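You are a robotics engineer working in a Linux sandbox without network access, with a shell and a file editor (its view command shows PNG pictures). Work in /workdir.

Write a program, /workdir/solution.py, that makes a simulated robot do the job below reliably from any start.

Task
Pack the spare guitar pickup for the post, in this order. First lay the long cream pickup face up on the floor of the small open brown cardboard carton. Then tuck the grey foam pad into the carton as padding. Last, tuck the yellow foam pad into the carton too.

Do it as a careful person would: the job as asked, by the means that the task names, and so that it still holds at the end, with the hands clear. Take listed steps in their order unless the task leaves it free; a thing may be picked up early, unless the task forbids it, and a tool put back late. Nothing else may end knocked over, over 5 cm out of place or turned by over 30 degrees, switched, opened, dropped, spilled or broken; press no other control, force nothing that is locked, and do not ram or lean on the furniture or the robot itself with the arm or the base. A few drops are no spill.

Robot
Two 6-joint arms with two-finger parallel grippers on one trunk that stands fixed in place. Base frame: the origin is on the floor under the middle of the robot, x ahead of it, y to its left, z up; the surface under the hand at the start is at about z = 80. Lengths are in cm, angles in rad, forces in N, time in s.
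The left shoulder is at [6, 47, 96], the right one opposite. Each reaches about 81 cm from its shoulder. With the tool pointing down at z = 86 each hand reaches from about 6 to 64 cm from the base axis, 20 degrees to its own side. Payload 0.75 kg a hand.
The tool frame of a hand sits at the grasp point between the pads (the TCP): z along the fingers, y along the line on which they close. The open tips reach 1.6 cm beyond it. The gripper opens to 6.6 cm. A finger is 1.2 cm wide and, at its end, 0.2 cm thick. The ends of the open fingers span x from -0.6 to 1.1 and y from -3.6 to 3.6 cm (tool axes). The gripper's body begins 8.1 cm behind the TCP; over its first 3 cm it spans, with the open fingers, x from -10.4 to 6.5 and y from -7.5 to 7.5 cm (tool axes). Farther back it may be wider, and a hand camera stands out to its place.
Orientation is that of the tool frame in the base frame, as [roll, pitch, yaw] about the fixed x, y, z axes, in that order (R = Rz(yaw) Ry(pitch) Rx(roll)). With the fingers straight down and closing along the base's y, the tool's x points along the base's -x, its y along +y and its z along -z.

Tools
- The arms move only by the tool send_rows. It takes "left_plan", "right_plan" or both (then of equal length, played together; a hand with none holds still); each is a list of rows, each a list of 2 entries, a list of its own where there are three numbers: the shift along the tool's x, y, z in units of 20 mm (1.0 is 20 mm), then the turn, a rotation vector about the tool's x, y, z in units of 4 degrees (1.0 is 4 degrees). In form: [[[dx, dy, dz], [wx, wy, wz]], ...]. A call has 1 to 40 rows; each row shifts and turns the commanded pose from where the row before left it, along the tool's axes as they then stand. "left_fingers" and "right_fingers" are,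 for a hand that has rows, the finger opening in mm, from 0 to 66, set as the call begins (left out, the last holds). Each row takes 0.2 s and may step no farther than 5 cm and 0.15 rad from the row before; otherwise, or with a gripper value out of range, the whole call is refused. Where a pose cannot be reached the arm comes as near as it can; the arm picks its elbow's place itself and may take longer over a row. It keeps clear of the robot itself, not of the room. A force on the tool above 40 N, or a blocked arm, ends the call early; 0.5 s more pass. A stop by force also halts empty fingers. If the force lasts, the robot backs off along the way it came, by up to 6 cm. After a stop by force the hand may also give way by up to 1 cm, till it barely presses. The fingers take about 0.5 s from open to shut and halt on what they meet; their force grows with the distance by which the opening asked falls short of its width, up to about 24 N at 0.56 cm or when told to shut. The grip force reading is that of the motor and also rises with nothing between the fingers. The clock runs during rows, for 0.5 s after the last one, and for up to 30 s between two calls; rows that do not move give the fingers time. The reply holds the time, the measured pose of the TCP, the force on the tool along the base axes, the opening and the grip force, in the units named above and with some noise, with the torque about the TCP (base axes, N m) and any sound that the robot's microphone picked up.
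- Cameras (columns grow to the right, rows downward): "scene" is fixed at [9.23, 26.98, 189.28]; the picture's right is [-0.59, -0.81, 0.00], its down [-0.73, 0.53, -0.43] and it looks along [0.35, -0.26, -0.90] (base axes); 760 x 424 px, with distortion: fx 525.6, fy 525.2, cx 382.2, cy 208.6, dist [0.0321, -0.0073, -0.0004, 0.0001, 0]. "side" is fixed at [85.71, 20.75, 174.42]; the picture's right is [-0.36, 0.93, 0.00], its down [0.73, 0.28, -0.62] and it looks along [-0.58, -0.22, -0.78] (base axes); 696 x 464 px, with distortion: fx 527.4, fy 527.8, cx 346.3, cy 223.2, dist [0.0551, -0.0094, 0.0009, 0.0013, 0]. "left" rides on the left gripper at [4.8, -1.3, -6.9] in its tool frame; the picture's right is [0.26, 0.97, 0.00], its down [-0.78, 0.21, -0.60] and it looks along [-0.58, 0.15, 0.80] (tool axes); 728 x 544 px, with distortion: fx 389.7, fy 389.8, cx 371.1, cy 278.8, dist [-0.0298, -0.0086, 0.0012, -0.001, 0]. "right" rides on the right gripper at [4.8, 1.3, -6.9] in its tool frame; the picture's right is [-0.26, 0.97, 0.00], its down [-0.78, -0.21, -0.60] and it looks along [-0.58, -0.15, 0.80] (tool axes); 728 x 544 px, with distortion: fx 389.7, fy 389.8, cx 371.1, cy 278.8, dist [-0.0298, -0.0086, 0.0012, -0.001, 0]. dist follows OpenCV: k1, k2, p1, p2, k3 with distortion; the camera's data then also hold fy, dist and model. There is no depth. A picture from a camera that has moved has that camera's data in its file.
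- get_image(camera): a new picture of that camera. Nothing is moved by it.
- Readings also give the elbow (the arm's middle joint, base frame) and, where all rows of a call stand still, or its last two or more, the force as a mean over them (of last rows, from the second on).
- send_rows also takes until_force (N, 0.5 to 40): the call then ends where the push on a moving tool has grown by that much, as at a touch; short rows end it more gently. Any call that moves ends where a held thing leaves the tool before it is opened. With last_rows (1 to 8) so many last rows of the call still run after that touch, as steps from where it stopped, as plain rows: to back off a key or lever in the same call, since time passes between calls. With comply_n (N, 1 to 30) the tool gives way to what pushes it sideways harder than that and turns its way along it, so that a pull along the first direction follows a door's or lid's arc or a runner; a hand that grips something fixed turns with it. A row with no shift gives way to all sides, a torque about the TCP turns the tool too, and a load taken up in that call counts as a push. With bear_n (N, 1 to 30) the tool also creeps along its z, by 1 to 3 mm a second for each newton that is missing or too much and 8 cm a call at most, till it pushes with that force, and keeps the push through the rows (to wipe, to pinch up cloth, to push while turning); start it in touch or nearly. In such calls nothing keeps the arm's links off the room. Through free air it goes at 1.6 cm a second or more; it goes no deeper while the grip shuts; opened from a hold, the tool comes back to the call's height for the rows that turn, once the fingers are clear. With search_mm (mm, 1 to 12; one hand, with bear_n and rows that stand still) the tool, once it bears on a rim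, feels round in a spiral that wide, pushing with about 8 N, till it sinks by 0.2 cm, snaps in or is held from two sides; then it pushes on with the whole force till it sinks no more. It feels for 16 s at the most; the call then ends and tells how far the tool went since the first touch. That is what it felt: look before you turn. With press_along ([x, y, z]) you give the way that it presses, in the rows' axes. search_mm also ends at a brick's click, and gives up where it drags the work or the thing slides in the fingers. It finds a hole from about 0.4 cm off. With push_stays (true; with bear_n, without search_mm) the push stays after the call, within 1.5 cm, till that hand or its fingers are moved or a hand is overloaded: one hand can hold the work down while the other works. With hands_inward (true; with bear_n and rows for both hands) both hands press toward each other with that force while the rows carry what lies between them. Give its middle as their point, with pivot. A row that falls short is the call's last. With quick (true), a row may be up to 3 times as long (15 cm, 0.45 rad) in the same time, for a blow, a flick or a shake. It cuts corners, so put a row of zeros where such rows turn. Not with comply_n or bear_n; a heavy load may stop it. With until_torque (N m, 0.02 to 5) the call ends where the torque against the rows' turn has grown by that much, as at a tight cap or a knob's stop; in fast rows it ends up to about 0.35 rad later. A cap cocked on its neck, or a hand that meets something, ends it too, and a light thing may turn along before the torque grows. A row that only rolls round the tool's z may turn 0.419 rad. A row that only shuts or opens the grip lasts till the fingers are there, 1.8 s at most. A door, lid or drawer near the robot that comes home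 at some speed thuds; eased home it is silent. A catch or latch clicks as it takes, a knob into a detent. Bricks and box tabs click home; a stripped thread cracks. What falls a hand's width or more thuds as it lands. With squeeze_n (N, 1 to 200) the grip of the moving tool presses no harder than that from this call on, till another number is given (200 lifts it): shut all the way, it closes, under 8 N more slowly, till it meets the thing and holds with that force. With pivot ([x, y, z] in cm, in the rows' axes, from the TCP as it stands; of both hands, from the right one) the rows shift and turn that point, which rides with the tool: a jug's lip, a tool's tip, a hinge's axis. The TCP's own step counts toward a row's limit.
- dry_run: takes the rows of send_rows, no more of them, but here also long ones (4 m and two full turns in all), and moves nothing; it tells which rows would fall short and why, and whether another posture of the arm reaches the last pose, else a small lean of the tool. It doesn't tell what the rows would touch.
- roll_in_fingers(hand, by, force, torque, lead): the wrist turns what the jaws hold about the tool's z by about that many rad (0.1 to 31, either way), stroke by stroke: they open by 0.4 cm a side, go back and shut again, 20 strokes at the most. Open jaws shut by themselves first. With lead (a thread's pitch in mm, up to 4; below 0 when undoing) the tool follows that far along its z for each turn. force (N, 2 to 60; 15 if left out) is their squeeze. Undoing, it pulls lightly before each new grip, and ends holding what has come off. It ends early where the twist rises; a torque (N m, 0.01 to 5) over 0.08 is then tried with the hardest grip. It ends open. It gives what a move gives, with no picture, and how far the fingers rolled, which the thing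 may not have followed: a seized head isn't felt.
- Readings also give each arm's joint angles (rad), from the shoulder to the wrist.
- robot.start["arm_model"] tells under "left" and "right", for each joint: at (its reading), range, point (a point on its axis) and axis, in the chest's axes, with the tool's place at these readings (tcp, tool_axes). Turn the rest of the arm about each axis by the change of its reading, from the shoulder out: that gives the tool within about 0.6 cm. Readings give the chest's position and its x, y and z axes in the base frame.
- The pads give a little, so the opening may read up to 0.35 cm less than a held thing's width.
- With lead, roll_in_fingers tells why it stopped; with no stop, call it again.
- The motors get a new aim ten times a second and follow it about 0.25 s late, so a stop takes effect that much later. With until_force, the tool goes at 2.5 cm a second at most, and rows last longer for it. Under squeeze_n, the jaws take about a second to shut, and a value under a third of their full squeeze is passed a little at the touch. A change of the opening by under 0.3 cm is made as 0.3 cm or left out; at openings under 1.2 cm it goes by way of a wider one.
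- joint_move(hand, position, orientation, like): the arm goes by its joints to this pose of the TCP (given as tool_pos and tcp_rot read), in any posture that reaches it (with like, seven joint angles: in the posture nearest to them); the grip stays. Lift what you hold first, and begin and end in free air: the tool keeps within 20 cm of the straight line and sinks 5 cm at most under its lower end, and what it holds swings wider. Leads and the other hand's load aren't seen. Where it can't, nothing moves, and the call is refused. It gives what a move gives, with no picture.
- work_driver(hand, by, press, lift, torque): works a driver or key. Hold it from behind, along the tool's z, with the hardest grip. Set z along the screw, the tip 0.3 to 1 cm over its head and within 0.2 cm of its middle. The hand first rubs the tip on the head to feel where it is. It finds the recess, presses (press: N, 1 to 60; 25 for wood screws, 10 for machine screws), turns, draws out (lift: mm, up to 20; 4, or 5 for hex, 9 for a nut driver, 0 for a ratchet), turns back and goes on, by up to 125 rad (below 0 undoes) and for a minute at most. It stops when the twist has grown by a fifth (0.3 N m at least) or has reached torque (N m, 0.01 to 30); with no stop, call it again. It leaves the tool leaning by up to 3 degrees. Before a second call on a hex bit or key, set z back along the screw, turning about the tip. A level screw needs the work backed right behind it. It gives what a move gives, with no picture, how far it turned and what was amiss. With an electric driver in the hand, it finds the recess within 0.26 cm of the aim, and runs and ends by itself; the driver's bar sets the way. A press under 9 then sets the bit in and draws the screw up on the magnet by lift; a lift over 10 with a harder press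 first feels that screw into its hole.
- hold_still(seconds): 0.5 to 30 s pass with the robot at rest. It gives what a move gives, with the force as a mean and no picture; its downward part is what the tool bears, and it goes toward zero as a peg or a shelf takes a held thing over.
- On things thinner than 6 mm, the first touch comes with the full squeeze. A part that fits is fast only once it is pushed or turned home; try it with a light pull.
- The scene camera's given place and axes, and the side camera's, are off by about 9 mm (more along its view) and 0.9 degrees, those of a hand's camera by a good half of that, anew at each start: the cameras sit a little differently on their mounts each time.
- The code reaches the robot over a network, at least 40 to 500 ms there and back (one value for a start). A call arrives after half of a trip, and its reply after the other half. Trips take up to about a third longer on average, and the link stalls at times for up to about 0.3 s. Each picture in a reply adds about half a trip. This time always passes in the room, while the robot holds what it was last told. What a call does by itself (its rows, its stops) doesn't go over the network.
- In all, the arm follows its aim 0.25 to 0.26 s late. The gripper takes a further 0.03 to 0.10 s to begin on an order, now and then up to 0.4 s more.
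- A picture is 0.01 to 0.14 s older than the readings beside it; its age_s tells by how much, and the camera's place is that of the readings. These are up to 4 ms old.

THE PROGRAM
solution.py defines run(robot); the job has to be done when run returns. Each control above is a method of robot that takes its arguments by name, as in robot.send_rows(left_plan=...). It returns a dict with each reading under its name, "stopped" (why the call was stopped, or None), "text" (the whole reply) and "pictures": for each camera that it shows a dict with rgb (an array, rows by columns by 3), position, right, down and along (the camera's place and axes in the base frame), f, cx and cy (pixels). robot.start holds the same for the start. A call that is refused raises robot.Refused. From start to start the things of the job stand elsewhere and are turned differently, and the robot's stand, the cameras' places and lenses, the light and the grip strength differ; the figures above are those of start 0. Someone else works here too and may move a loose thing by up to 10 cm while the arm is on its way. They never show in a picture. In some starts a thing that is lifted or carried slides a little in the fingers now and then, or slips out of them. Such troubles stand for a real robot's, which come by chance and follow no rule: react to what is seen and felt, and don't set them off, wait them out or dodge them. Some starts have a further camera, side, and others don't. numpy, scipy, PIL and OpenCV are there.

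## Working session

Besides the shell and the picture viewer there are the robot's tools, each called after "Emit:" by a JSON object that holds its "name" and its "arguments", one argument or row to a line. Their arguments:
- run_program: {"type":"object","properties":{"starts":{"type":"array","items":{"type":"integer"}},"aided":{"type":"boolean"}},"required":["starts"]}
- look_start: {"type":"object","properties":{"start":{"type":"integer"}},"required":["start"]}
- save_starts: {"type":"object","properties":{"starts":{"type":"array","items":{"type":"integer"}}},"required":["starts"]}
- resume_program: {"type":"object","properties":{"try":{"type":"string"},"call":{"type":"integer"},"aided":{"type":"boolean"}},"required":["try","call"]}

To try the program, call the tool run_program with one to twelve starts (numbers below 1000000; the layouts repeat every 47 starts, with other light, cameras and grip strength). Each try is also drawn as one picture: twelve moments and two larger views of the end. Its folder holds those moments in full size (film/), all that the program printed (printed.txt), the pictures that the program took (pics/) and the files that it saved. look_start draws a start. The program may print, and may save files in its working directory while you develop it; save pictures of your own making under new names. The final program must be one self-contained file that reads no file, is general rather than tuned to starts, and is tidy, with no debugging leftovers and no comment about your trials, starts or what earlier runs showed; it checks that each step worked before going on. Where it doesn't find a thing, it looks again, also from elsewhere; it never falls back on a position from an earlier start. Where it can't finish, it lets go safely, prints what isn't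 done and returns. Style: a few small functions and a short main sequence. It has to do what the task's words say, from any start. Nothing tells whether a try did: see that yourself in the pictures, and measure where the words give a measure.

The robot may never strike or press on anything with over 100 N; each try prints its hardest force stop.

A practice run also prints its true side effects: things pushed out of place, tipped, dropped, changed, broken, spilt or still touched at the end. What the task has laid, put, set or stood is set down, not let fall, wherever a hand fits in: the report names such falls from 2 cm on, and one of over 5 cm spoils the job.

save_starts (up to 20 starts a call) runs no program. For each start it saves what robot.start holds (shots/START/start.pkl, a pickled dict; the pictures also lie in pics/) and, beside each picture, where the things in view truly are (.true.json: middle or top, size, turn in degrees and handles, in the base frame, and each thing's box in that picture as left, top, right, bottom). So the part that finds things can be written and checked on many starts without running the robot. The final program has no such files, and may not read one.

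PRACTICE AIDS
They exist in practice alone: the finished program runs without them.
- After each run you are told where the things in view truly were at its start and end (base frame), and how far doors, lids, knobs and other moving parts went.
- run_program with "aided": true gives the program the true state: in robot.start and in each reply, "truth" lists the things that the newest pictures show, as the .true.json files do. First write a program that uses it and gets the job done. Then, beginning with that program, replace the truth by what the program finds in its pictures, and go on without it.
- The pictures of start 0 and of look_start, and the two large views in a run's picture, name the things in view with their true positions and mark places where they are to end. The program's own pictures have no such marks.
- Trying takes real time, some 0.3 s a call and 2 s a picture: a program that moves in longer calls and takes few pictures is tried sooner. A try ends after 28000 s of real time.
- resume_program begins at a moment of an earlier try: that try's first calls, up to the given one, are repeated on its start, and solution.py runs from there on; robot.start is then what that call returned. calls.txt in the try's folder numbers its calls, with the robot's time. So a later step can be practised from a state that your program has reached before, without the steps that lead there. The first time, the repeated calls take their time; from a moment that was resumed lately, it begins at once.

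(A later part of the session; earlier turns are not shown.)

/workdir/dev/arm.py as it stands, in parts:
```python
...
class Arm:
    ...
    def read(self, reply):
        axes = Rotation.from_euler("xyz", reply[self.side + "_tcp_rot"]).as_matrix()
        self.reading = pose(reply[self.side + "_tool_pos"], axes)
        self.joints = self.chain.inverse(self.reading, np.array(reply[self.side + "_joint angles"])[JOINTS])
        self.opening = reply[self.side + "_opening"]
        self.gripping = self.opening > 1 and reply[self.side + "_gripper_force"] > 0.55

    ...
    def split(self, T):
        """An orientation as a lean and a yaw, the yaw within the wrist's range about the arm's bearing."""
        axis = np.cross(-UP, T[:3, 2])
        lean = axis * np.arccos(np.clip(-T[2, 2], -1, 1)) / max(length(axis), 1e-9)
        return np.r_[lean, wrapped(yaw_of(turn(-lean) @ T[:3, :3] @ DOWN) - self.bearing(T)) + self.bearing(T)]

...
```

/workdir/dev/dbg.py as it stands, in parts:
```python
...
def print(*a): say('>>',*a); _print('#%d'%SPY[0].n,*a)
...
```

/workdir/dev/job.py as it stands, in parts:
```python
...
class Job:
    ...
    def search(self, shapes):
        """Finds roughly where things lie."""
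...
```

```bash
cd /workdir/dev; cat dbg.py x3.py rp.py summ.py pics.py ed.py
```

```text
import pickle as _pk
np.set_printoptions(precision=2, suppress=True, linewidth=200)
LOG=[]; MOVES=[]; TRUTH={}; LINES=[]; SPY=[None]
NM={CARTON.name:'open screw carton',PICKUP.name:'cream spare pickup',GREY.name:'grey foam cleaning pad',YELLOW.name:'yellow foam wax applicator'}
_print=print
def say(*a): LINES.append('#%d t%.0f '%(SPY[0].n,SPY[0].clock)+' '.join(str(x) for x in a))
def print(*a): say('>>',*a); _print('#%d'%SPY[0].n,*a)
def tpose(shape):
    t=TRUTH[NM[shape.name]]
    if 'corners' in t:
        c=np.array(t['corners']); a=c[1]-c[0]+c[2]-c[3]; b=c[2]-c[1]+c[3]-c[0]
        if (length(a)<length(b))!=(shape.name==YELLOW.name): a=b
        y=np.arctan2(a[1],a[0])
    else: y=np.radians(t['yaw'])
    return flat([*t['centre'][:2],80],y)
def truth_line(job):
    if NM[CARTON.name] not in TRUTH: return ''
    C=aligned(tpose(CARTON),job.where.get(CARTON,job.last.get(CARTON,np.eye(4)))); o='TRUTH carton %s %.0f z%.1f'%(C[:2,3],np.degrees(yaw_of(C)),TRUTH[NM[CARTON.name]]['centre'][2])
    for sh in (PICKUP,GREY,YELLOW):
        if NM[sh.name] not in TRUTH: continue
        t=TRUTH[NM[sh.name]]; r=inv(C)@aligned(tpose(sh),C)
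        if length(r[:2,3])<8: o+=' | %s %s z%.1f yaw%.0f top%s %s'%(sh.name[:4],r[:2,3]*[1,job.side],t['centre'][2],np.degrees(yaw_of(r)),t.get('top_z') or t['foot_top_z'][1],t.get('tilt',''))
    return o
class Spy:
    def __init__(s,robot):
        s.r=robot; s.start=dict(robot.start); s.Refused=robot.Refused; s.clock=0; s.n=0; s.pic=0; s.note(robot.start); SPY[0]=s
        if NOSIDE: s.start['pictures']={k:v for k,v in s.start['pictures'].items() if k!='side'}
    def note(s,r):
        s.clock=r.get('clock',s.clock); s.last=r if 'clock' in r else s.last
        for t in r.get('truth',[]): TRUTH[t['name']]=t
        return r
    def __getattr__(s,k):
        def f(**kw):
            s.n+=1; r=s.note(getattr(s.r,k)(**kw))
            if r.get('stopped'): say('TEXT',r['text'][:400])
            return r
        return f
NOSIDE=True
_move=Arm.move
def _m(self,goal,*a,**kw):
    try: _move(self,goal,*a,**kw)
    finally:
        L=self.robot.last
        say('  ',self.side[0],'to',carry(goal,TIP),'err',carry(self.at,TIP)-carry(goal,TIP),'rot %.1f'%np.degrees(length(turn_of(inv(goal)@self.at))),'tilt %.0f'%np.degrees(np.arccos(min(1,-goal[2,2]))),'F',np.round(L[self.side+'_ft_force']),'o',self.opening,L[self.side+'_gripper_force'])
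Arm.move=_m
_look=Arm.look
def _l(self):
    v=_look(self); v.n=self.robot.n
    LOG.append(dict(n=v.n,side=self.side,at=self.at,mount=self.mount,opening=self.opening,held=self.held and self.held.name,in_hand=self.in_hand,truth=dict(TRUTH),where={k.name:T for k,T in JOB[0].where.items()},jside=JOB[0].side,tags=[]))
    return v
Arm.look=_l
def fs(fit): return 'None' if fit is None else '%s yaw %.0f tilt %.1f e%.2f s%.2f seen%.2f'%(fit.pose[:3,3],np.degrees(yaw_of(fit.pose)),np.degrees(tilt_of(fit.pose)),fit.ends,fit.sides,fit.seen)
def note_fit(tag,shape,fit): say('   fit',tag,shape.name,fs(fit)); LOG[-1]['tags'].append((tag,shape.name,fit and tuple(fit)[1:]))
_rec=recognise
def recognise(view,shapes,guess,**kw):
    fit=_rec(view,shapes,guess,**kw); shape=fit.shape if fit else shapes[0]; note_fit('rec',shape,fit); LOG[-1].setdefault('calls',[]).append(([s.name for s in shapes],shape.solid,guess,kw,view.place,fit and tuple(fit)[1:]))
    if fit: LINES[-1]+=' col%.2f'%coloured(view,shape,fit.pose)
    return fit
def note_hold(arm,view):
    T=arm.at@arm.in_hand; fit=fit_shape(view,arm.held,T,(30,20,12,7,4),lean=.15,lift=1.,shift=1.); d=inv(T)@fit.pose
    say('   hold',arm.held.name,d[:3,3],np.degrees(turn_of(d)).round(),'e%.2f s%.2f col%.2f'%(fit.ends,fit.sides,coloured(view,arm.held,T)),'in_hand',arm.in_hand[:3,3],'true',carry(inv(arm.at),TRUTH[NM[arm.held.name]]['centre']) if TRUTH else '',TRUTH.get(NM[arm.held.name],{}).get('tilt',''))
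def note_pic(arm): arm.look(); say('   pic o',arm.opening,truth_line(JOB[0]),'' if JOB[0].packed else [TRUTH.get(NM['pickup'],{}).get(k) for k in ('centre','tilt')])
def note_lying(shape,fit,T):
    LOG[-1]['tags'].append(('lying',shape.name,T))
    say('   lying',shape.name,None if T is None else (T[:3,3]*[1,JOB[0].side,1],np.degrees(T[2,:2]*[1,JOB[0].side]).round()),'droop',np.degrees(JOB[0].packer.droop),truth_line(JOB[0]))
JOB=[None]; _init=Job.__init__
def _i(self,robot): JOB[0]=self; _init(self,robot)
Job.__init__=_i
def _wrap(name):
    f=getattr(Job,name)
    def g(self,*a,**k):
        say('==',name,*[getattr(x,'name',getattr(x,'side','')) if not isinstance(x,np.ndarray) else '' for x in a]); r=f(self,*a,**k)
        if name=='search': say('   where',{k.name:T[:2,3] for k,T in self.where.items()})
        if name=='spot': say('   spot',r[:2,3],np.degrees(yaw_of(r)))
        return r
    setattr(Job,name,g)
for _n in ('search','survey','fetch','pick_up','set_down','spot','put_in','hover','let_go','spread','press','recover','roll_over'): _wrap(_n)
_run=run
def run(robot):
    try: _run(Spy(robot))
    finally:
        _print('end t%.0f'%SPY[0].clock,JOB[0].packer.side,truth_line(JOB[0]))
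        open('log.txt','w').write('\n'.join(LINES)); _pk.dump(LOG,open('log.pkl','wb')); _pk.dump(MOVES,open('moves.pkl','wb'))

DROPS=[3]; _put=Job.put_in
def _p(self,shape,pitch):
    if shape is PICKUP and DROPS[0]:
        DROPS[0]-=1; arm=self.packer; T=self.where[PICKUP]; s=np.sign(carry(inv(T),arm.chain.shoulder)[1])
        arm.move(hand(T,[0,0,11],(0,0))); arm.move(hand(T,[0,0,9.5],(0,s*np.radians([70,58,76][DROPS[0]]))))
        arm.fingers(3.4); arm.fingers(1.5); arm.move(hand(T,[0,0,11],(0,0))); arm.look(); t=TRUTH[NM['pickup']]; _print('#%d DROP'%SPY[0].n,t['centre'],t['tilt'])
        raise Trouble('fake')
    return _put(self,shape,pitch)
Job.put_in=_p
_ro=Job.roll_over
def _r(self,arm,*a):
    f=self.form[PICKUP].name[14:]; t0=TRUTH[NM['pickup']]['tilt']; _ro(self,arm,*a); arm.look(); t=TRUTH[NM['pickup']]; _print('#%d ROLL'%SPY[0].n,f,t0,'->',t['tilt'],t['centre'])
Job.roll_over=_r
_pack=Job.pack
Job.pack=lambda self,shape: _pack(self,shape) if shape is PICKUP else True
import sys,pickle,json,glob,os,cv2,numpy as np
from pics import picmap
exec(''.join(open(f).read() for f in ('vis.py','find.py','kin.py','arm.py','job.py')))
np.set_printoptions(precision=2,suppress=True,linewidth=200)
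SH={s.name:s for s in (CARTON,PICKUP,GREY,YELLOW)}
NM={CARTON.name:'open screw carton',PICKUP.name:'cream spare pickup',GREY.name:'grey foam cleaning pad',YELLOW.name:'yellow foam wax applicator'}
def tpose(L,shape):
    t=L['truth'][NM[shape.name]]
    if 'corners' in t:
        c=np.array(t['corners']); a=c[1]-c[0]+c[2]-c[3]; b=c[2]-c[1]+c[3]-c[0]
        if (length(a)<length(b))!=(shape.name==YELLOW.name): a=b
        y=np.arctan2(a[1],a[0])
    else: y=np.radians(t['yaw'])
    return flat([*t['centre'][:2],t['centre'][2]-{'carton':1.8,'pickup':.7}.get(shape.name,1.4)],y)
_c={}
def looks(run):
    if run not in _c: _c[run]=({l['n']:l for l in pickle.load(open(f'/workdir/runs/{run}/log.pkl','rb'))},picmap(run))
    return _c[run][0]
def view_of(run,n):
    L=looks(run)[n]; f=_c[run][1][n]; p=json.load(open(f[:-4]+'.json')); p['rgb']=cv2.imread(f)[...,::-1]
    v=View(p,L['at']@L['mount'])
    for s in (1,-1): v.hide(carry(L['at'],finger(FINGER_BODY,L['opening'],s)),4)
    if L['held']:
        sh=SH[L['held']]; ring=outline(sh._replace(length=sh.length+(1.4 if sh is PICKUP else .4)),24)[0]; v.hide(carry(L['at']@L['in_hand'],np.vstack([ring,ring+UP*sh.height])),6)
    return v,L
def draw(v,items,crop=None,im=None):
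    im=np.ascontiguousarray((v.rgb if im is None else im).clip(0,255).astype(np.uint8)[...,::-1])
    for sh,T,col in items:
        r=outline(sh,60)[0]
        for h in (sh.height,)+((0,) if sh.solid else ()): cv2.polylines(im,[(v.project(carry(T,r+UP*h))*4).clip(-9e4,9e4).astype(np.int32)],True,col,1,cv2.LINE_AA,2)
    if crop is not None:
        c=v.project(crop[:3,3]+UP*1.5).astype(int); im=cv2.copyMakeBorder(im,400,400,400,400,cv2.BORDER_CONSTANT)[c[1]+250:c[1]+550,c[0]+250:c[0]+550]
    return im
def sheet(ims,cols,sc=1):
    ims=[cv2.resize(i,None,fx=sc,fy=sc,interpolation=cv2.INTER_AREA) for i in ims]
    while len(ims)%cols: ims.append(ims[0]*0)
    cv2.imwrite('/tmp/m1.png',np.vstack([np.hstack(ims[i:i+cols]) for i in range(0,len(ims),cols)]))
def fs(fit): return 'None' if fit is None else '%s yaw %.0f tilt %.1f e%.2f s%.2f seen%.2f'%(fit.pose[:3,3],np.degrees(yaw_of(fit.pose)),np.degrees(tilt_of(fit.pose)),fit.ends,fit.sides,fit.seen)
import sys,glob,re
for d in sorted(glob.glob(f'/workdir/runs/{sys.argv[1]}_*')):
    print('##',d.split('/')[-1])
    for l in open(d+'/log.txt'):
        if re.search(sys.argv[2],l): print('  ',re.sub(r'droop \[.*?\] |array|TRUTH ','',l.rstrip())[:int(sys.argv[3]) if len(sys.argv)>3 else 230])
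import sys,glob,os,pickle,cv2,numpy as np
def picmap(run):
    calls=[l.split() for l in open(f'/workdir/runs/{run}/calls.txt')]
    ns=[int(c[0]) for c in calls if len(c)>3 and c[3].startswith('get_image')]
    fs=sorted(f for f in glob.glob(f'/workdir/runs/{run}/pics/*.png') if not os.path.basename(f).startswith('000'))
    if os.path.exists(f'/workdir/runs/{run}/log.pkl') and not os.path.exists(f'/workdir/runs/{run}/pics/001_scene.png') and int(os.path.basename(fs[0])[:3])>9:
        return dict(zip([l['n'] for l in pickle.load(open(f'/workdir/runs/{run}/log.pkl','rb'))],[f for f in fs if 'right' in f or 'left' in f]))
    return dict(zip(ns,fs))
if __name__=='__main__':
    cols,sc=int(sys.argv[1]),float(sys.argv[2]); ims=[]
    for a in sys.argv[3:]:
        if '_' in a: run=a; m=picmap(run); continue
        im=cv2.resize(cv2.imread(m[int(a)]),(int(728*sc),int(544*sc)),interpolation=cv2.INTER_AREA); cv2.putText(im,run[4:]+' '+a,(4,16),0,.5,(0,255,0),1); ims.append(im)
    while len(ims)%cols: ims.append(ims[0]*0)
    cv2.imwrite('/tmp/m1.png',np.vstack([np.hstack(ims[i:i+cols]) for i in range(0,len(ims),cols)]))
def sub(f,a,b):
    s=open(f).read(); assert s.count(a)==1,(f,a,s.count(a)); open(f,'w').write(s.replace(a,b))
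def between(f,a,b,new):
    s=open(f).read(); i=s.index(a); j=s.index(b,i) if b else len(s); open(f,'w').write(s[:i]+new+s[j:])
```

```bash
cd /workdir; ls runs | tail -8; grep -n -E "TEXT|>>|==|rec|spot" runs/014_start12/log.txt | cut -c1-230 | sed -n 1,130p
```

```text
013_start16
013_start7
013_start8
013_start9
014_start10
014_start12
014_start4
014_start9
1:#0 t0 == search 
5:#5 t6 == survey pickup
7:#7 t14    fit rec carton [ 41.34 -11.75  79.97] yaw 66 tilt 2.0 e1.00 s1.00 seen1.00 col0.93
8:#7 t14 == fetch pickup
10:#9 t17    fit rec pickup [ 29.51 -23.23  79.99] yaw -3 tilt 1.2 e1.00 s1.00 seen1.00 col0.72
11:#9 t17 == pick_up right pickup 
13:#11 t19    fit rec pickup [ 29.46 -23.14  80.05] yaw -3 tilt 0.3 e1.00 s1.00 seen1.00 col0.87
15:#13 t21    fit rec pickup [ 29.41 -23.12  80.03] yaw -3 tilt 0.1 e1.00 s1.00 seen1.00 col0.84
17:#15 t23    fit rec pickup [ 29.44 -23.15  80.02] yaw -3 tilt 0.4 e1.00 s1.00 seen1.00 col0.57
24:#25 t38 >> Trying again: fake
25:#25 t38 == recover
27:#26 t40 == survey pickup
29:#28 t43    fit rec carton [ 41.12 -11.43  79.98] yaw 66 tilt 0.6 e1.00 s1.00 seen1.00 col0.93
30:#28 t43    fit rec pickup None
32:#28 t43 == fetch pickup
34:#30 t47    fit rec pickup on its face [ 31.89 -26.58  79.64] yaw -85 tilt 3.1 e0.77 s0.87 seen1.00 col0.76
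36:#32 t52    fit rec pickup on its face [ 31.83 -26.06  80.1 ] yaw -84 tilt 1.8 e0.95 s1.00 seen1.00 col1.00
39:#36 t61    fit rec pickup on its face [ 32.16 -26.21  80.23] yaw 96 tilt 2.4 e1.00 s1.00 seen1.00 col1.00
40:#36 t61 == roll_over right  
42:#38 t63    fit rec pickup on its face [ 32.08 -26.18  80.05] yaw 96 tilt 0.1 e1.00 s0.98 seen1.00 col0.99
44:#40 t65    fit rec pickup on its face [ 32.02 -26.16  80.06] yaw 96 tilt 0.3 e1.00 s0.88 seen1.00 col1.00
50:#46 t73 == spot right   
51:#46 t73    spot [ 31.  -21.5] 45.55603189937382
52:#46 t73 == set_down right  
60:#56 t88    fit rec pickup on its side [ 31.78 -21.91  80.63] yaw 43 tilt 6.6 e1.00 s0.99 seen1.00 col0.72
63:#60 t95    fit rec pickup on its side [ 31.98 -21.71  80.25] yaw 43 tilt 4.4 e1.00 s1.00 seen1.00 col0.55
64:#60 t95 == roll_over right  
66:#62 t97    fit rec pickup on its side [ 32.09 -21.35  79.67] yaw 44 tilt 2.4 e1.00 s0.99 seen1.00 col0.88
68:#64 t99    fit rec pickup on its side [ 32.07 -21.36  79.75] yaw 44 tilt 2.9 e1.00 s0.99 seen1.00 col0.99
74:#70 t107 == spot right   
75:#70 t107    spot [ 41.5 -24.5] 32.35512230333266
76:#70 t107 == set_down right  
84:#80 t122    fit rec pickup [ 42.57 -25.43  80.32] yaw 29 tilt 1.9 e1.00 s1.00 seen1.00 col0.83
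85:#80 t122 == pick_up right pickup 
87:#82 t124    fit rec pickup [ 42.71 -25.17  80.02] yaw 29 tilt 0.3 e1.00 s1.00 seen1.00 col0.90
89:#84 t126    fit rec pickup [ 42.68 -25.13  80.03] yaw 29 tilt 0.3 e1.00 s1.00 seen1.00 col0.70
91:#86 t128    fit rec pickup [ 42.69 -25.16  80.02] yaw 29 tilt 0.5 e1.00 s1.00 seen1.00 col0.92
98:#96 t143 >> Trying again: fake
99:#96 t143 == recover
101:#97 t144 == survey pickup
103:#99 t147    fit rec carton [ 41.03 -11.46  80.  ] yaw 66 tilt 0.2 e1.00 s1.00 seen1.00 col0.86
104:#99 t147    fit rec pickup None
106:#99 t147 == fetch pickup
108:#101 t150    fit rec pickup on its face [ 46.11 -27.    79.78] yaw 114 tilt 5.9 e0.73 s0.78 seen1.00 col0.87
110:#103 t155    fit rec pickup on its face [ 46.49 -26.65  80.09] yaw 114 tilt 1.7 e1.00 s0.91 seen1.00 col1.00
113:#107 t164    fit rec pickup on its face [ 46.51 -26.65  80.15] yaw 114 tilt 0.1 e1.00 s0.94 seen1.00 col1.00
114:#107 t164 == roll_over right  
116:#109 t166    fit rec pickup on its face [ 46.33 -26.68  80.05] yaw 114 tilt 0.1 e0.95 s0.95 seen1.00 col0.99
118:#111 t168    fit rec pickup on its face [ 46.27 -26.71  80.  ] yaw 114 tilt 0.5 e1.00 s0.96 seen1.00 col0.97
124:#117 t177 == spot right   
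125:#117 t177    spot [ 46. -26.] 27.688242690545728
126:#117 t177 == set_down right  
127:#118 t181 TEXT clock: 181.1
140:#118 t181 >> Trying again: the right arm stopped: stopped in row 15 (right hand): the held thing left the tool; the commanded pose is now the measured one
141:#118 t181 == recover
143:#119 t183 == survey pickup
145:#121 t185    fit rec carton [ 41.07 -11.39  79.98] yaw 66 tilt 0.4 e1.00 s1.00 seen1.00 col0.92
146:#121 t185    fit rec pickup None
148:#121 t185 == fetch pickup
151:#125 t194    fit rec pickup [ 46.29 -22.88  80.09] yaw 81 tilt 1.0 e1.00 s1.00 seen0.83 col0.60
153:#127 t196    fit rec pickup [ 46.06 -22.88  80.06] yaw 81 tilt 0.3 e1.00 s1.00 seen1.00 col0.99
154:#127 t196 == pick_up right pickup 
156:#129 t199    fit rec pickup [ 45.94 -22.86  80.05] yaw 81 tilt 0.3 e1.00 s1.00 seen1.00 col0.82
158:#131 t200    fit rec pickup [ 40.28 -22.8   79.99] yaw 82 tilt 0.1 e1.00 s1.00 seen0.75 col0.83
161:#134 t205    fit rec pickup [ 40.19 -23.13  79.96] yaw 82 tilt 0.6 e1.00 s1.00 seen1.00 col0.92
163:#136 t207    fit rec pickup [ 40.23 -23.18  80.03] yaw 82 tilt 1.0 e1.00 s1.00 seen1.00 col0.99
167:#140 t211 == spot right   
168:#140 t211    spot [ 35.5 -23. ] 39.11871066498464
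169:#140 t211 == set_down right  
176:#148 t223    fit rec pickup [ 35.6  -23.11  80.08] yaw 38 tilt 0.1 e1.00 s1.00 seen1.00 col0.79
177:#148 t223 == pick_up right pickup 
179:#150 t226    fit rec pickup [ 35.5  -22.98  80.04] yaw 38 tilt 0.2 e1.00 s1.00 seen1.00 col0.63
181:#152 t227    fit rec pickup [ 35.56 -22.97  80.  ] yaw 38 tilt 0.3 e1.00 s1.00 seen1.00 col0.96
183:#154 t229    fit rec pickup [ 35.56 -22.96  80.02] yaw 39 tilt 0.5 e1.00 s1.00 seen1.00 col0.96
185:#157 t234 TEXT clock: 233.9
198:#157 t234 >> Trying again: the right arm stopped: stopped in row 8 (right hand): the held thing left the tool; the commanded pose is now the measured one
199:#157 t234 == recover
201:#158 t235 == survey pickup
203:#160 t237    fit rec carton [ 40.99 -11.46  79.99] yaw 66 tilt 0.1 e1.00 s1.00 seen1.00 col0.93
204:#160 t237    fit rec pickup None
206:#160 t237 == fetch pickup
208:#162 t240    fit rec pickup [ 36.21 -23.99  80.01] yaw 18 tilt 0.8 e1.00 s1.00 seen1.00 col0.80
210:#164 t242    fit rec pickup [ 36.24 -24.03  80.05] yaw 18 tilt 0.0 e1.00 s1.00 seen1.00 col0.56
211:#164 t242 == pick_up right pickup 
213:#166 t244    fit rec pickup [ 36.14 -23.86  80.03] yaw 18 tilt 0.1 e1.00 s1.00 seen1.00 col0.83
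215:#168 t246    fit rec pickup [ 36.14 -23.86  80.03] yaw 18 tilt 0.1 e1.00 s1.00 seen1.00 col0.88
217:#170 t248    fit rec pickup [ 36.2  -23.86  80.02] yaw 18 tilt 0.3 e1.00 s1.00 seen1.00 col0.69
224:#180 t264 >> Trying again: fake
225:#180 t264 == recover
227:#181 t265 == survey pickup
229:#183 t267    fit rec carton [ 41.01 -11.44  79.99] yaw 66 tilt 0.1 e1.00 s1.00 seen1.00 col0.93
230:#183 t267    fit rec pickup None
232:#183 t267 == fetch pickup
234:#185 t271    fit rec pickup on its face [ 37.11 -25.56  79.77] yaw -43 tilt 2.7 e0.91 s0.98 seen1.00 col0.98
236:#187 t275    fit rec pickup on its face [ 36.99 -25.45  79.9 ] yaw -44 tilt 2.0 e1.00 s0.99 seen1.00 col1.00
239:#191 t283    fit rec pickup on its face [ 37.   -25.42  79.9 ] yaw -44 tilt 2.2 e1.00 s0.99 seen1.00 col1.00
240:#191 t283 == roll_over right  
242:#193 t286    fit rec pickup on its face [ 37.18 -25.35  79.82] yaw -43 tilt 0.4 e1.00 s0.79 seen1.00 col0.96
244:#195 t288    fit rec pickup on its face [ 37.18 -25.39  79.81] yaw -43 tilt 0.1 e0.95 s0.69 seen1.00 col0.69
248:#199 t295 TEXT clock: 294.6
261:#199 t295 >> Trying again: the right arm stopped: stopped in row 4 (right hand): the force on the tool passed its limit at 40 N (the readings are from after the stop); the commanded pose is now the measured one
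262:#199 t295 == recover
264:#200 t297 == survey pickup
266:#202 t301    fit rec carton [ 41.07 -11.4   79.98] yaw 66 tilt 0.1 e1.00 s1.00 seen1.00 col0.92
267:#202 t301    fit rec pickup None
269:#202 t301 == fetch pickup
272:#206 t309    fit rec pickup on its face [ 36.99 -25.47  79.88] yaw -44 tilt 2.0 e1.00 s0.99 seen1.00 col1.00
273:#206 t309 == roll_over right  
275:#208 t312    fit rec pickup on its face [ 37.2  -25.37  79.8 ] yaw -44 tilt 0.2 e0.95 s0.77 seen1.00 col0.95
277:#210 t314    fit rec pickup on its face [ 37.19 -25.37  79.79] yaw -43 tilt 0.2 e0.91 s0.72 seen1.00 col0.71
281:#214 t320 TEXT clock: 320.5
294:#214 t320 >> Trying again: the right arm stopped: stopped in row 4 (right hand): the force on the tool passed its limit at 40 N (the readings are from after the stop); the commanded pose is now the measured one
295:#214 t320 == recover
297:#215 t323 == survey pickup
299:#217 t327    fit rec carton [ 41.02 -11.42  79.99] yaw 66 tilt 0.1 e1.00 s1.00 seen1.00 col0.92
300:#217 t327    fit rec pickup None
302:#217 t327 == fetch pickup
305:#221 t336    fit rec pickup on its face [ 37.02 -25.47  79.81] yaw -44 tilt 1.9 e1.00 s0.99 seen1.00 col1.00
306:#221 t336 == roll_over right  
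308:#223 t339    fit rec pickup on its face [ 37.18 -25.39  79.78] yaw -43 tilt 0.1 e1.00 s0.77 seen1.00 col0.95
310:#225 t340    fit rec pickup on its face [ 37.2  -25.37  79.8 ] yaw -43 tilt 0.2 e1.00 s0.73 seen1.00 col0.72
314:#229 t347 TEXT clock: 347.1
327:#229 t347 >> Trying again: the right arm stopped: stopped in row 4 (right hand): the force on the tool passed its limit at 40 N (the readings are from after the stop); the commanded pose is now the measured one
328:#229 t347 == recover
330:#230 t350 == survey pickup
332:#232 t354    fit rec carton [ 40.98 -11.45  79.98] yaw 66 tilt 0.2 e1.00 s1.00 seen1.00 col0.90
333:#232 t354    fit rec pickup None
335:#232 t354 == fetch pickup
338:#236 t362    fit rec pickup on its face [ 37.04 -25.37  79.88] yaw -44 tilt 2.0 e1.00 s0.99 seen1.00 col1.00
339:#236 t362 == roll_over right  
```

```bash
cd /workdir; sed -n 240,262p runs/014_start12/log.txt | cut -c1-260; cd dev; python3 pics.py 2 0.7 014_start12 191 193 195 206
```

```text
#191 t283 == roll_over right  
#192 t286    r to [ 37.   -25.42  86.9 ] err [0.04 0.18 0.02] rot 0.3 tilt 0 F [2. 2. 5.] o 6.6 0.1
#193 t286    fit rec pickup on its face [ 37.18 -25.35  79.82] yaw -43 tilt 0.4 e1.00 s0.79 seen1.00 col0.96
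#194 t288    r to [ 37.18 -25.35  84.12] err [-0.06 -0.14 -0.01] rot 0.3 tilt 0 F [2. 3. 6.] o 3.69 0.0
#195 t288    fit rec pickup on its face [ 37.18 -25.39  79.81] yaw -43 tilt 0.1 e0.95 s0.69 seen1.00 col0.69
#196 t290    r to [ 37.18 -25.39  83.01] err [0.15 0.11 0.23] rot 0.1 tilt 26 F [11.  8. -4.] o 3.69 0.1
#197 t292    r to [ 37.18 -25.39  80.41] err [0.11 0.06 0.52] rot 0.7 tilt 26 F [-2. -6. 19.] o 3.72 1.2
#198 t293    r to [ 36.68 -25.92  81.91] err [ 0.07 -0.01  0.14] rot 0.4 tilt 26 F [10.  7. -9.] o 3.69 0.1
#199 t295 TEXT clock: 294.6
left_tool_pos: [23.75, 49.79, 101.73]
left_tcp_rot: [-3.124, 0.024, 2.691]
left_ft_force: [-0.4, 0.2, 0.6]
left_ft_torque: [-0.01, -0.03, 0.0]
left_opening: 6.6
left_gripper_force: 0.1
left_joint angles: [-0.187, -0.604, 0.0, 2.253, 0.028, 1.484, -0.641]
left_elbow: [-5.91, 44.8, 124.1]
right_tool_pos: [36.98, -26.29, 82.38]
right_tcp_rot: [2.683, 0.035, 2.384]
right_ft_force: [-2.7, 
#199 t295    r to [ 37.18 -25.39  80.41] err [ 0.04 -0.15  0.54] rot 0.5 tilt 26 F [-3. -0.  1.] o 3.72 0.6
#199 t295 >> Trying again: the right arm stopped: stopped in row 4 (right hand): the force on the tool passed its limit at 40 N (the readings are from after the stop); the commanded pose is now the measured one
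#199 t295 == recover
```

View /tmp/m1.png

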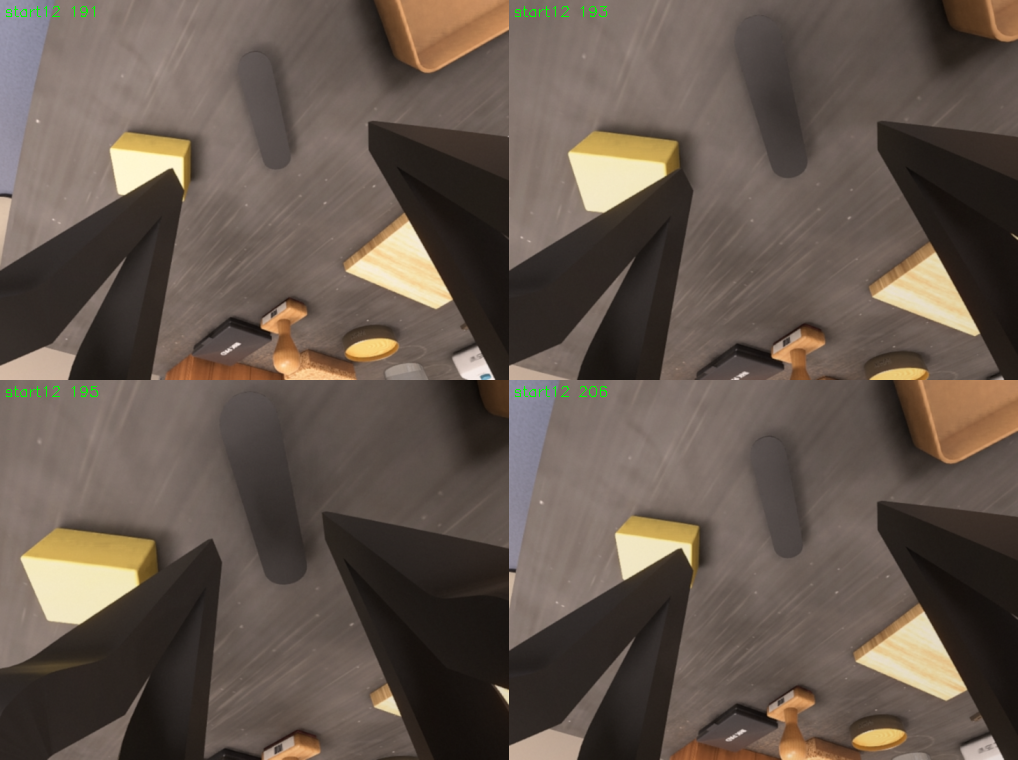

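```bash
cd /workdir; for s in 4 10; do echo "## $s"; grep -n -E "TEXT|>>|==|rec|spot|where|hold" runs/014_start$s/log.txt | cut -c1-200 | sed -n 8,62p; grep -E "DROP|ROLL" runs/014_start$s/printed.txt; done
```

```text
## 4
13:#11 t19 == pick_up left pickup 
15:#13 t21    fit rec pickup [30.31 -1.15 80.37] yaw -137 tilt 0.2 e1.00 s1.00 seen1.00 col0.96
17:#15 t22    fit rec pickup [28.64 -7.22 80.6 ] yaw -142 tilt 0.3 e1.00 s1.00 seen0.70 col0.75
20:#18 t26    fit rec pickup [27.59 -9.28 80.42] yaw -142 tilt 0.7 e1.00 s1.00 seen1.00 col0.75
22:#20 t28    fit rec pickup [27.52 -9.3  80.45] yaw -143 tilt 1.2 e1.00 s1.00 seen1.00 col0.78
28:#26 t37    fit rec pickup [27.58 -9.2  80.35] yaw -142 tilt 1.4 e0.95 s1.00 seen0.91 col0.93
29:#28 t38    hold pickup [-0.39  0.    0.33] [6. 1. 0.] e0.68 s0.92 col0.78 in_hand [0.23 0.   1.8 ] true [-0.1   0.32  1.42] 2
31:#30 t41    hold pickup [-0.02 -0.05 -0.18] [ 0. -6.  1.] e1.00 s0.70 col0.71 in_hand [0.23 0.   1.8 ] true [-0.02  0.37  1.41] 3
35:#36 t52 >> Trying again: fake
36:#36 t52 == recover
38:#37 t54 == set_down left  
45:#44 t64 == survey pickup
47:#46 t67    fit rec carton [47.78 15.6  80.23] yaw -62 tilt 0.2 e1.00 s1.00 seen1.00 col0.93
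48:#46 t67    fit rec pickup None
50:#46 t67 == fetch pickup
52:#48 t72    fit rec pickup [27.5  -9.58 80.55] yaw -143 tilt 1.1 e1.00 s1.00 seen1.00 col0.75
53:#48 t72 == pick_up left pickup 
55:#50 t74    fit rec pickup [27.52 -9.46 80.56] yaw -142 tilt 0.7 e1.00 s1.00 seen1.00 col0.76
57:#52 t75    fit rec pickup [27.54 -9.46 80.53] yaw -142 tilt 1.0 e1.00 s1.00 seen1.00 col0.78
59:#54 t77    fit rec pickup [27.62 -9.43 80.51] yaw -142 tilt 1.4 e0.95 s1.00 seen1.00 col0.92
60:#56 t78    hold pickup [ 0.47  0.1  -0.72] [ -0. -18.  -1.] e0.91 s0.55 col0.79 in_hand [0.48 0.   2.05] true [0.11 0.15 1.77] 4
62:#58 t80    hold pickup [ 0.02 -0.08 -0.2 ] [ -1. -10.   1.] e1.00 s0.71 col0.77 in_hand [0.48 0.   2.05] true [0.13 0.28 1.69] 3
66:#64 t90 >> Trying again: fake
67:#64 t90 == recover
69:#65 t92 == survey pickup
71:#67 t95    fit rec carton [47.78 15.6  80.24] yaw -61 tilt 1.2 e0.98 s1.00 seen1.00 col0.71
72:#67 t95    fit rec pickup None
74:#67 t95 == fetch pickup
76:#69 t100    fit rec pickup on its side [27.12 -8.03 81.05] yaw -142 tilt 6.8 e1.00 s0.99 seen1.00 col0.76
79:#73 t109    fit rec pickup on its side [ 25.69 -10.03  80.49] yaw 34 tilt 10.2 e1.00 s1.00 seen1.00 col0.58
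81:#75 t111    fit rec pickup on its side [ 25.62 -10.12  80.51] yaw 34 tilt 8.1 e1.00 s1.00 seen1.00 col0.78
82:#75 t111 == roll_over right  
84:#77 t114    fit rec pickup on its side [ 25.56 -10.11  80.78] yaw 35 tilt 0.2 e0.67 s0.96 seen1.00 col0.74
86:#79 t115    fit rec pickup on its side None
87:#79 t115 >> Trying again: the pickup is not where it was
88:#79 t115 == recover
90:#80 t117 == survey pickup
93:#83 t125    fit rec carton [47.9  15.44 80.28] yaw -62 tilt 0.9 e1.00 s1.00 seen1.00 col0.81
94:#83 t125    fit rec pickup None
96:#83 t125 == fetch pickup
99:#87 t134    fit rec pickup on its side [ 25.72 -10.05  80.18] yaw 34 tilt 6.4 e1.00 s1.00 seen1.00 col0.76
100:#87 t134 == roll_over right  
102:#89 t136    fit rec pickup on its side None
103:#89 t136 >> Trying again: the pickup is not where it was
104:#89 t136 == recover
106:#90 t138 == survey pickup
109:#93 t145    fit rec carton [47.81 15.57 80.26] yaw -62 tilt 0.3 e1.00 s1.00 seen1.00 col0.95
110:#93 t145    fit rec pickup None
112:#93 t145 == fetch pickup
115:#97 t154    fit rec pickup on its side [ 25.75 -10.07  80.26] yaw 34 tilt 6.7 e1.00 s1.00 seen1.00 col0.77
116:#97 t154 == roll_over right  
118:#99 t156    fit rec pickup on its side [ 25.6  -10.12  80.77] yaw 35 tilt 0.1 e0.67 s0.96 seen1.00 col0.83
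120:#101 t157    fit rec pickup on its side [ 25.68 -10.16  80.68] yaw 34 tilt 0.4 e0.67 s0.90 seen1.00 col0.89
123:#105 t162    hold pickup [ 0.03  0.13 -0.15] [-3. -6.  2.] e0.53 s0.72 col0.45 in_hand [0.34 0.   2.6 ] true [-1.32  0.97  1.97] 97
125:#107 t164 >> Trying again: the pickup is not in the fingers
#36 DROP [26.1, -5.9, 87.4] 8
#64 DROP [26.7, -8.8, 81.0] 97
## 10
13:#11 t15 == pick_up right pickup 
15:#13 t17    fit rec pickup [ 27.27 -21.38  80.28] yaw 58 tilt 0.0 e1.00 s1.00 seen1.00 col0.99
17:#15 t19    fit rec pickup [ 29.62 -14.75  80.36] yaw 59 tilt 0.0 e1.00 s1.00 seen0.56 col0.79
20:#18 t24    fit rec pickup [ 29.29 -14.56  80.19] yaw 60 tilt 0.6 e1.00 s1.00 seen1.00 col0.97
22:#20 t26    fit rec pickup [ 29.28 -14.67  80.31] yaw 59 tilt 0.8 e1.00 s1.00 seen1.00 col0.97
23:#22 t28    hold pickup [ 0.02 -0.01  0.  ] [-0. -1. -0.] e1.00 s1.00 col0.95 in_hand [0.64 0.   2.02] true [ 0.55 -0.17  1.62] 0
25:#24 t30    hold pickup [ 0.03 -0.01 -0.01] [ 0. -2. -0.] e1.00 s1.00 col0.89 in_hand [0.64 0.   2.02] true [ 0.54 -0.29  1.62] 0
29:#30 t42 >> Trying again: fake
30:#30 t42 == recover
32:#31 t44 == survey pickup
34:#33 t46    fit rec carton [ 43.13 -23.24  80.21] yaw 30 tilt 0.1 e1.00 s1.00 seen1.00 col0.95
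35:#33 t46    fit rec pickup None
37:#33 t46 == fetch pickup
39:#35 t49    fit rec pickup on its face [45.73 -3.83 79.05] yaw 63 tilt 4.1 e0.73 s0.73 seen1.00 col0.99
41:#37 t53    fit rec pickup None
42:#37 t53 >> Trying again: the pickup is not where it was
43:#37 t53 == recover
45:#38 t55 == survey pickup
47:#40 t57    fit rec carton [ 43.13 -23.27  80.21] yaw 31 tilt 0.1 e1.00 s1.00 seen1.00 col0.95
48:#40 t57    fit rec pickup None
50:#40 t57 == fetch pickup
51:#40 t57 == search 
53:#44 t62    where {'carton': array([ 43.11, -23.27]), 'grey pad': array([47.25, -2.5 ]), 'yellow pad': array([ 35.  , -34.75]), 'pickup': array([ 54.  , -60.75])}
55:#47 t67    fit rec pickup None
56:#47 t67 >> Trying again: the pickup is not where it was
57:#47 t67 == recover
59:#48 t69 == survey pickup
61:#50 t73    fit rec carton [ 43.06 -23.23  80.21] yaw 30 tilt 0.6 e1.00 s1.00 seen0.99 col0.96
62:#50 t73    fit rec pickup None
64:#50 t73 == fetch pickup
65:#50 t73 == search 
67:#54 t77    where {'carton': array([ 43.1 , -23.33]), 'grey pad': array([47.25, -2.5 ]), 'yellow pad': array([ 35.  , -34.75]), 'pickup': array([ 57.75, -43.75])}
69:#57 t83    fit rec pickup None
70:#57 t83 >> Trying again: the pickup is not where it was
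71:#57 t83 == recover
73:#58 t85 == survey pickup
75:#60 t88    fit rec carton [ 43.15 -23.37  80.22] yaw 30 tilt 0.3 e1.00 s1.00 seen1.00 col0.95
76:#60 t88    fit rec pickup None
78:#60 t88 == fetch pickup
79:#60 t88 == search 
81:#64 t92    where {'carton': array([ 43.15, -23.32]), 'grey pad': array([47.25, -2.5 ]), 'yellow pad': array([ 35.  , -34.75]), 'pickup': array([48. , -2.5])}
83:#67 t99    fit rec pickup None
84:#67 t99 >> Trying again: the pickup is not where it was
85:#67 t99 == recover
87:#68 t101 == survey pickup
89:#70 t104    fit rec carton [ 43.15 -23.29  80.2 ] yaw 30 tilt 0.0 e1.00 s1.00 seen1.00 col0.95
90:#70 t104    fit rec pickup None
92:#70 t104 == fetch pickup
93:#70 t104 == search 
95:#74 t108    where {'carton': array([ 43.16, -23.28]), 'grey pad': array([47.25, -2.5 ]), 'yellow pad': array([ 35.  , -34.75]), 'pickup': array([ 17.25, -32.25])}
97:#77 t114    fit rec pickup None
98:#77 t114 >> Trying again: the pickup is not where it was
99:#77 t114 == recover
101:#78 t116 == survey pickup
103:#80 t119    fit rec carton [ 43.12 -23.3   80.2 ] yaw 30 tilt 0.2 e1.00 s1.00 seen1.00 col0.95
#30 DROP [26.3, -10.4, 80.7] 180
```

```bash
cd /workdir; sed -n 116,126p runs/014_start4/log.txt | cut -c1-260; cd dev; python3 pics.py 3 0.55 014_start4 73 77 79 89 101 105 107 014_start10 35 37
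```

```text
#97 t154 == roll_over right  
#98 t156    r to [ 25.75 -10.07  87.26] err [-0.11 -0.26 -0.21] rot 0.9 tilt 0 F [ -7. -12.   2.] o 6.59 0.0
#99 t156    fit rec pickup on its side [ 25.6  -10.12  80.77] yaw 35 tilt 0.1 e0.67 s0.96 seen1.00 col0.83
#100 t157    r to [ 25.6  -10.12  85.07] err [-0.07  0.17  0.07] rot 0.3 tilt 0 F [2. 2. 6.] o 3.4 0.0
#101 t157    fit rec pickup on its side [ 25.68 -10.16  80.68] yaw 34 tilt 0.4 e0.67 s0.90 seen1.00 col0.89
#102 t160    r to [ 25.68 -10.16  83.88] err [ 0.16  0.17 -0.06] rot 0.4 tilt 26 F [ -5. -17.   1.] o 3.4 0.1
#103 t161    r to [ 25.68 -10.16  81.88] err [ 0.09 -0.13 -0.08] rot 0.4 tilt 26 F [3. 4. 6.] o 3.4 0.0
#105 t162    hold pickup [ 0.03  0.13 -0.15] [-3. -6.  2.] e0.53 s0.72 col0.45 in_hand [0.34 0.   2.6 ] true [-1.32  0.97  1.97] 97
#106 t164    r to [ 25.73 -10.33  86.  ] err [-0.07  0.16 -0.32] rot 0.3 tilt 26 F [ -1.  -0. -10.] o 1.2 0.1
#107 t164 >> Trying again: the pickup is not in the fingers
#107 t164 == recover
```

View /tmp/m1.png

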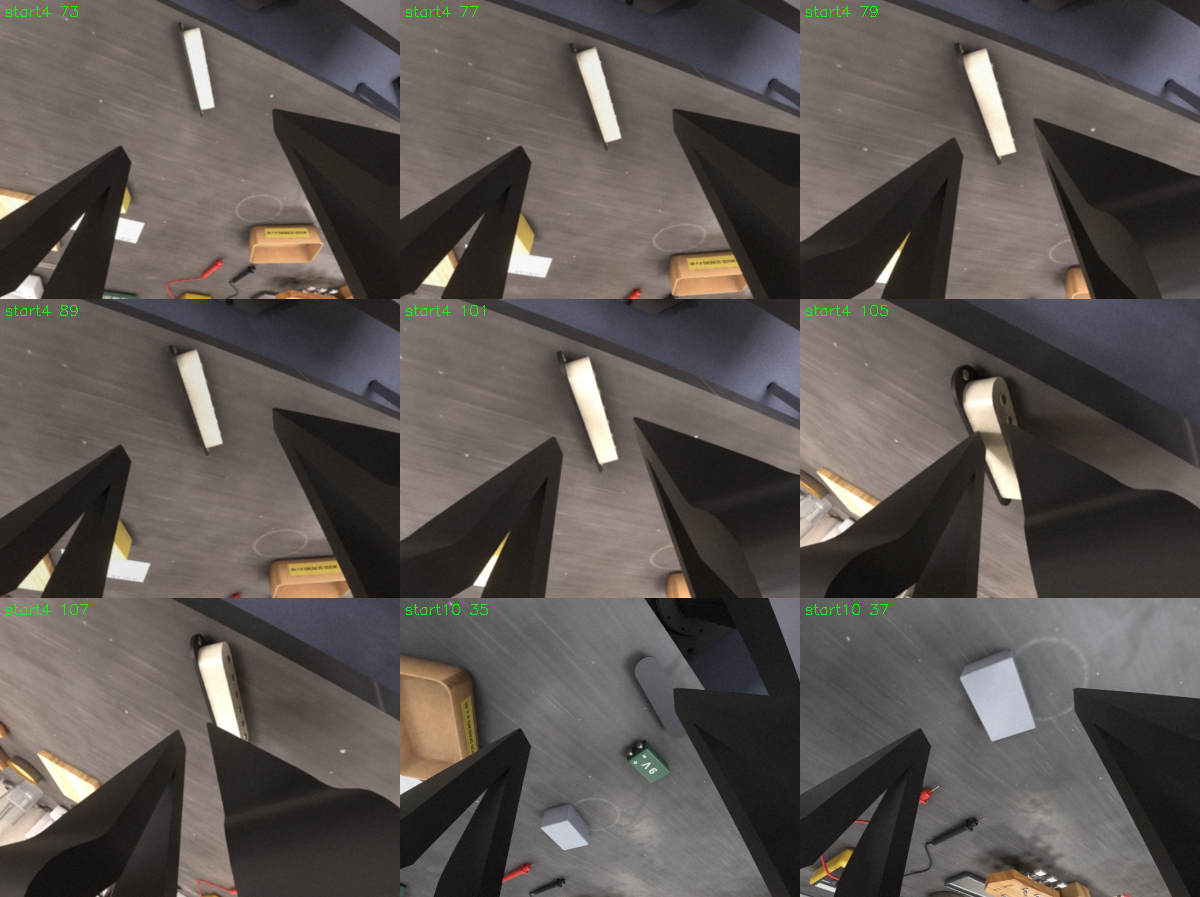

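```bash
cd /workdir; python3 - <<'E'
import glob,re
for d in sorted(glob.glob('runs/*')):
    try: L=open(d+'/log.txt').read().split('\n')
    except: continue
    for i,l in enumerate(L):
        if '>>' in l and ('left the tool' in l or 'not in the fingers' in l or 'slip' in l):
            prev=[x for x in L[:i] if '==' in x][-2:]
            mv=[x for x in L[:i] if re.search(r' [lr] to ',x)][-1:]
            nxt=[x for x in L[i:] if 'fit rec' in x and 'carton' not in x and 'None' not in x][:1]
            print(d[5:],l.split('>>')[0],re.findall(r'row \d+',l),[p.split('==')[1].strip() for p in prev],re.sub(r'rot.*','',mv[0].split('to')[1]) if mv else '',nxt[0].split('fit rec')[1][:60] if nxt else '')
E
cat dev/lay.py | head -30
```

```text
006_start13 #67 t105  [] ['fetch grey pad', 'pick_up left grey pad']  [48.01 16.28 87.  ] err [-0.06 -0.11 -0.57]   grey pad [48.65 16.24 80.03] yaw 107 tilt 0.6 e1.00 s1.00 s
006_start13 #85 t135  [] ['fetch grey pad', 'pick_up left grey pad']  [47.85 16.22 87.  ] err [0.14 0.34 0.2 ]   grey pad [49.   16.25 79.99] yaw 108 tilt 0.6 e1.00 s1.00 s
006_start13 #103 t164  [] ['fetch grey pad', 'pick_up left grey pad']  [48.31 16.43 87.  ] err [-0.06  0.11 -0.44]   grey pad [48.76 16.7  79.98] yaw 106 tilt 0.7 e1.00 s1.00 s
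006_start13 #121 t193  [] ['fetch grey pad', 'pick_up left grey pad']  [47.77 16.79 87.  ] err [-0.27  0.08 -0.2 ]   grey pad [48.46 16.34 80.13] yaw 106 tilt 0.9 e1.00 s1.00 s
006_start13 #139 t223  [] ['fetch grey pad', 'pick_up left grey pad']  [47.58 16.45 87.  ] err [-0.14  0.15  0.03]   grey pad [48.31 16.2  80.11] yaw 106 tilt 0.7 e1.00 s1.00 s
006_start13 #157 t252  [] ['fetch grey pad', 'pick_up left grey pad']  [47.76 16.36 87.  ] err [ 0.15 -0.04  0.06]   grey pad [48.84 16.26 79.98] yaw 107 tilt 0.5 e1.00 s1.00 s
006_start13 #175 t281  [] ['fetch grey pad', 'pick_up left grey pad']  [48.06 16.23 87.  ] err [ 0.05  0.08 -0.  ]   grey pad [49.2  15.74 80.04] yaw 106 tilt 0.7 e1.00 s1.00 s
006_start13 #193 t311  [] ['fetch grey pad', 'pick_up left grey pad']  [48.3  15.82 87.  ] err [-0.24  0.05 -0.1 ]   grey pad [48.98 15.83 80.05] yaw 110 tilt 0.6 e1.00 s1.00 s
006_start13 #211 t340  [] ['fetch grey pad', 'pick_up left grey pad']  [48.21 15.92 87.  ] err [ 0.13 -0.04 -0.06]  
007_start13 #136 t194  [] ['fetch grey pad', 'pick_up right grey pad']  [30.92  8.99 87.2 ] err [-0.03 -0.33 -0.56]   grey pad [31.24  9.1  79.84] yaw 104 tilt 0.7 e1.00 s1.00 s
008_start16 #26 t45  ['row 6'] ['pick_up right pickup', 'put_in pickup']  [50.3  -7.21 88.28] err [-7.66 -7.81 -0.97]   pickup [ 40.55 -16.38  80.33] yaw 13 tilt 1.2 e1.00 s1.00 s
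010_start4 #112 t145  ['row 7'] ['search', 'pick_up left yellow pad']  [30.44 -2.23 87.3 ] err [ 0.08  0.16 -0.95]   yellow pad [30.36 -2.48 80.07] yaw -94 tilt 1.3 e1.00 s1.00
011_start1 #103 t172  ['row 2'] ['fetch yellow pad', 'pick_up right yellow pad']  [ 34.94 -29.58  81.71] err [-0.01  0.02 -0.13]   yellow pad [ 34.82 -29.85  79.96] yaw 109 tilt 1.7 e1.00 s1
011_start6 #20 t39  ['row 8'] ['fetch pickup', 'pick_up right pickup']  [ 40.38 -10.    86.  ] err [-0.09 -0.1  -0.58]  
013_start16 #18 t30  ['row 7'] ['fetch pickup', 'pick_up right pickup']  [ 40.16 -18.03  86.  ] err [-0.13 -0.12 -0.54]   pickup [ 39.79 -18.17  79.94] yaw -23 tilt 0.6 e1.00 s1.00 
013_start7 #49 t84  ['row 7'] ['fetch pickup', 'pick_up left pickup']  [37.82 -1.   86.  ] err [-0.2   0.16 -1.06]   pickup [38.31 -0.74 79.96] yaw -68 tilt 0.3 e1.00 s1.00 see
014_start12 #118 t181  ['row 15'] ['spot right', 'set_down right']  [ 46.3  -26.57  86.26] err [ 0.19  0.35 -0.04]   pickup [ 46.29 -22.88  80.09] yaw 81 tilt 1.0 e1.00 s1.00 s
014_start12 #157 t234  ['row 8'] ['set_down right', 'pick_up right pickup']  [ 35.62 -22.83  86.  ] err [ 0.07  0.13 -0.07]   pickup [ 36.21 -23.99  80.01] yaw 18 tilt 0.8 e1.00 s1.00 s
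014_start4 #107 t164  [] ['fetch pickup', 'roll_over right']  [ 25.73 -10.33  86.  ] err [-0.07  0.16 -0.32]   pickup on its side [ 25.69 -10.32  80.58] yaw 35 tilt 8.8 e
014_start4 #125 t193  [] ['fetch pickup', 'roll_over right']  [ 25.73 -10.48  86.  ] err [-0.04  0.07 -0.  ]   pickup on its side [ 25.82 -10.26  80.27] yaw 36 tilt 7.2 e
import json,glob,pickle,numpy as np
exec(open('vis.py').read())
NM={CARTON.name:'open screw carton',PICKUP.name:'cream spare pickup',GREY.name:'grey foam cleaning pad',YELLOW.name:'yellow foam wax applicator'}
def tp(t):
    if 'corners' in t:
        c=np.array(t['corners']); a=c[1]-c[0]+c[2]-c[3]; b=c[2]-c[1]+c[3]-c[0]
        if length(a)<length(b): a=b
        y=np.arctan2(a[1],a[0])
    else: y=np.radians(t['yaw'])
    return flat([*t['centre'][:2],80],(y+np.pi/2)%np.pi-np.pi/2)
def layout(k):
    T={}
    for f in glob.glob(f'/workdir/shots/{k}/pics/*.true.json'):
        for t in json.load(open(f))['things']: T[t['name']]=t
    return {n:tp(T[m]) for n,m in NM.items() if m in T},T
if __name__=='__main__':
  for k in range(34):
    L,T=layout(k); o='%2d'%k
    for n in NM:
        if n not in L: o+=' | --'; continue
        p=L[n][:2,3]; o+=' | %s %3.0f,%3.0f'%(n[0],*p)
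        for s in (47,-47):
            d=p-[6,s]; a=abs((np.degrees(yaw_of(L[n])-np.arctan2(d[1],d[0]))+90)%180-90)
            o+=' %2.0f/%2.0f'%(length(d),a) if length(d)<72 else '   -  '
    print(o)
```

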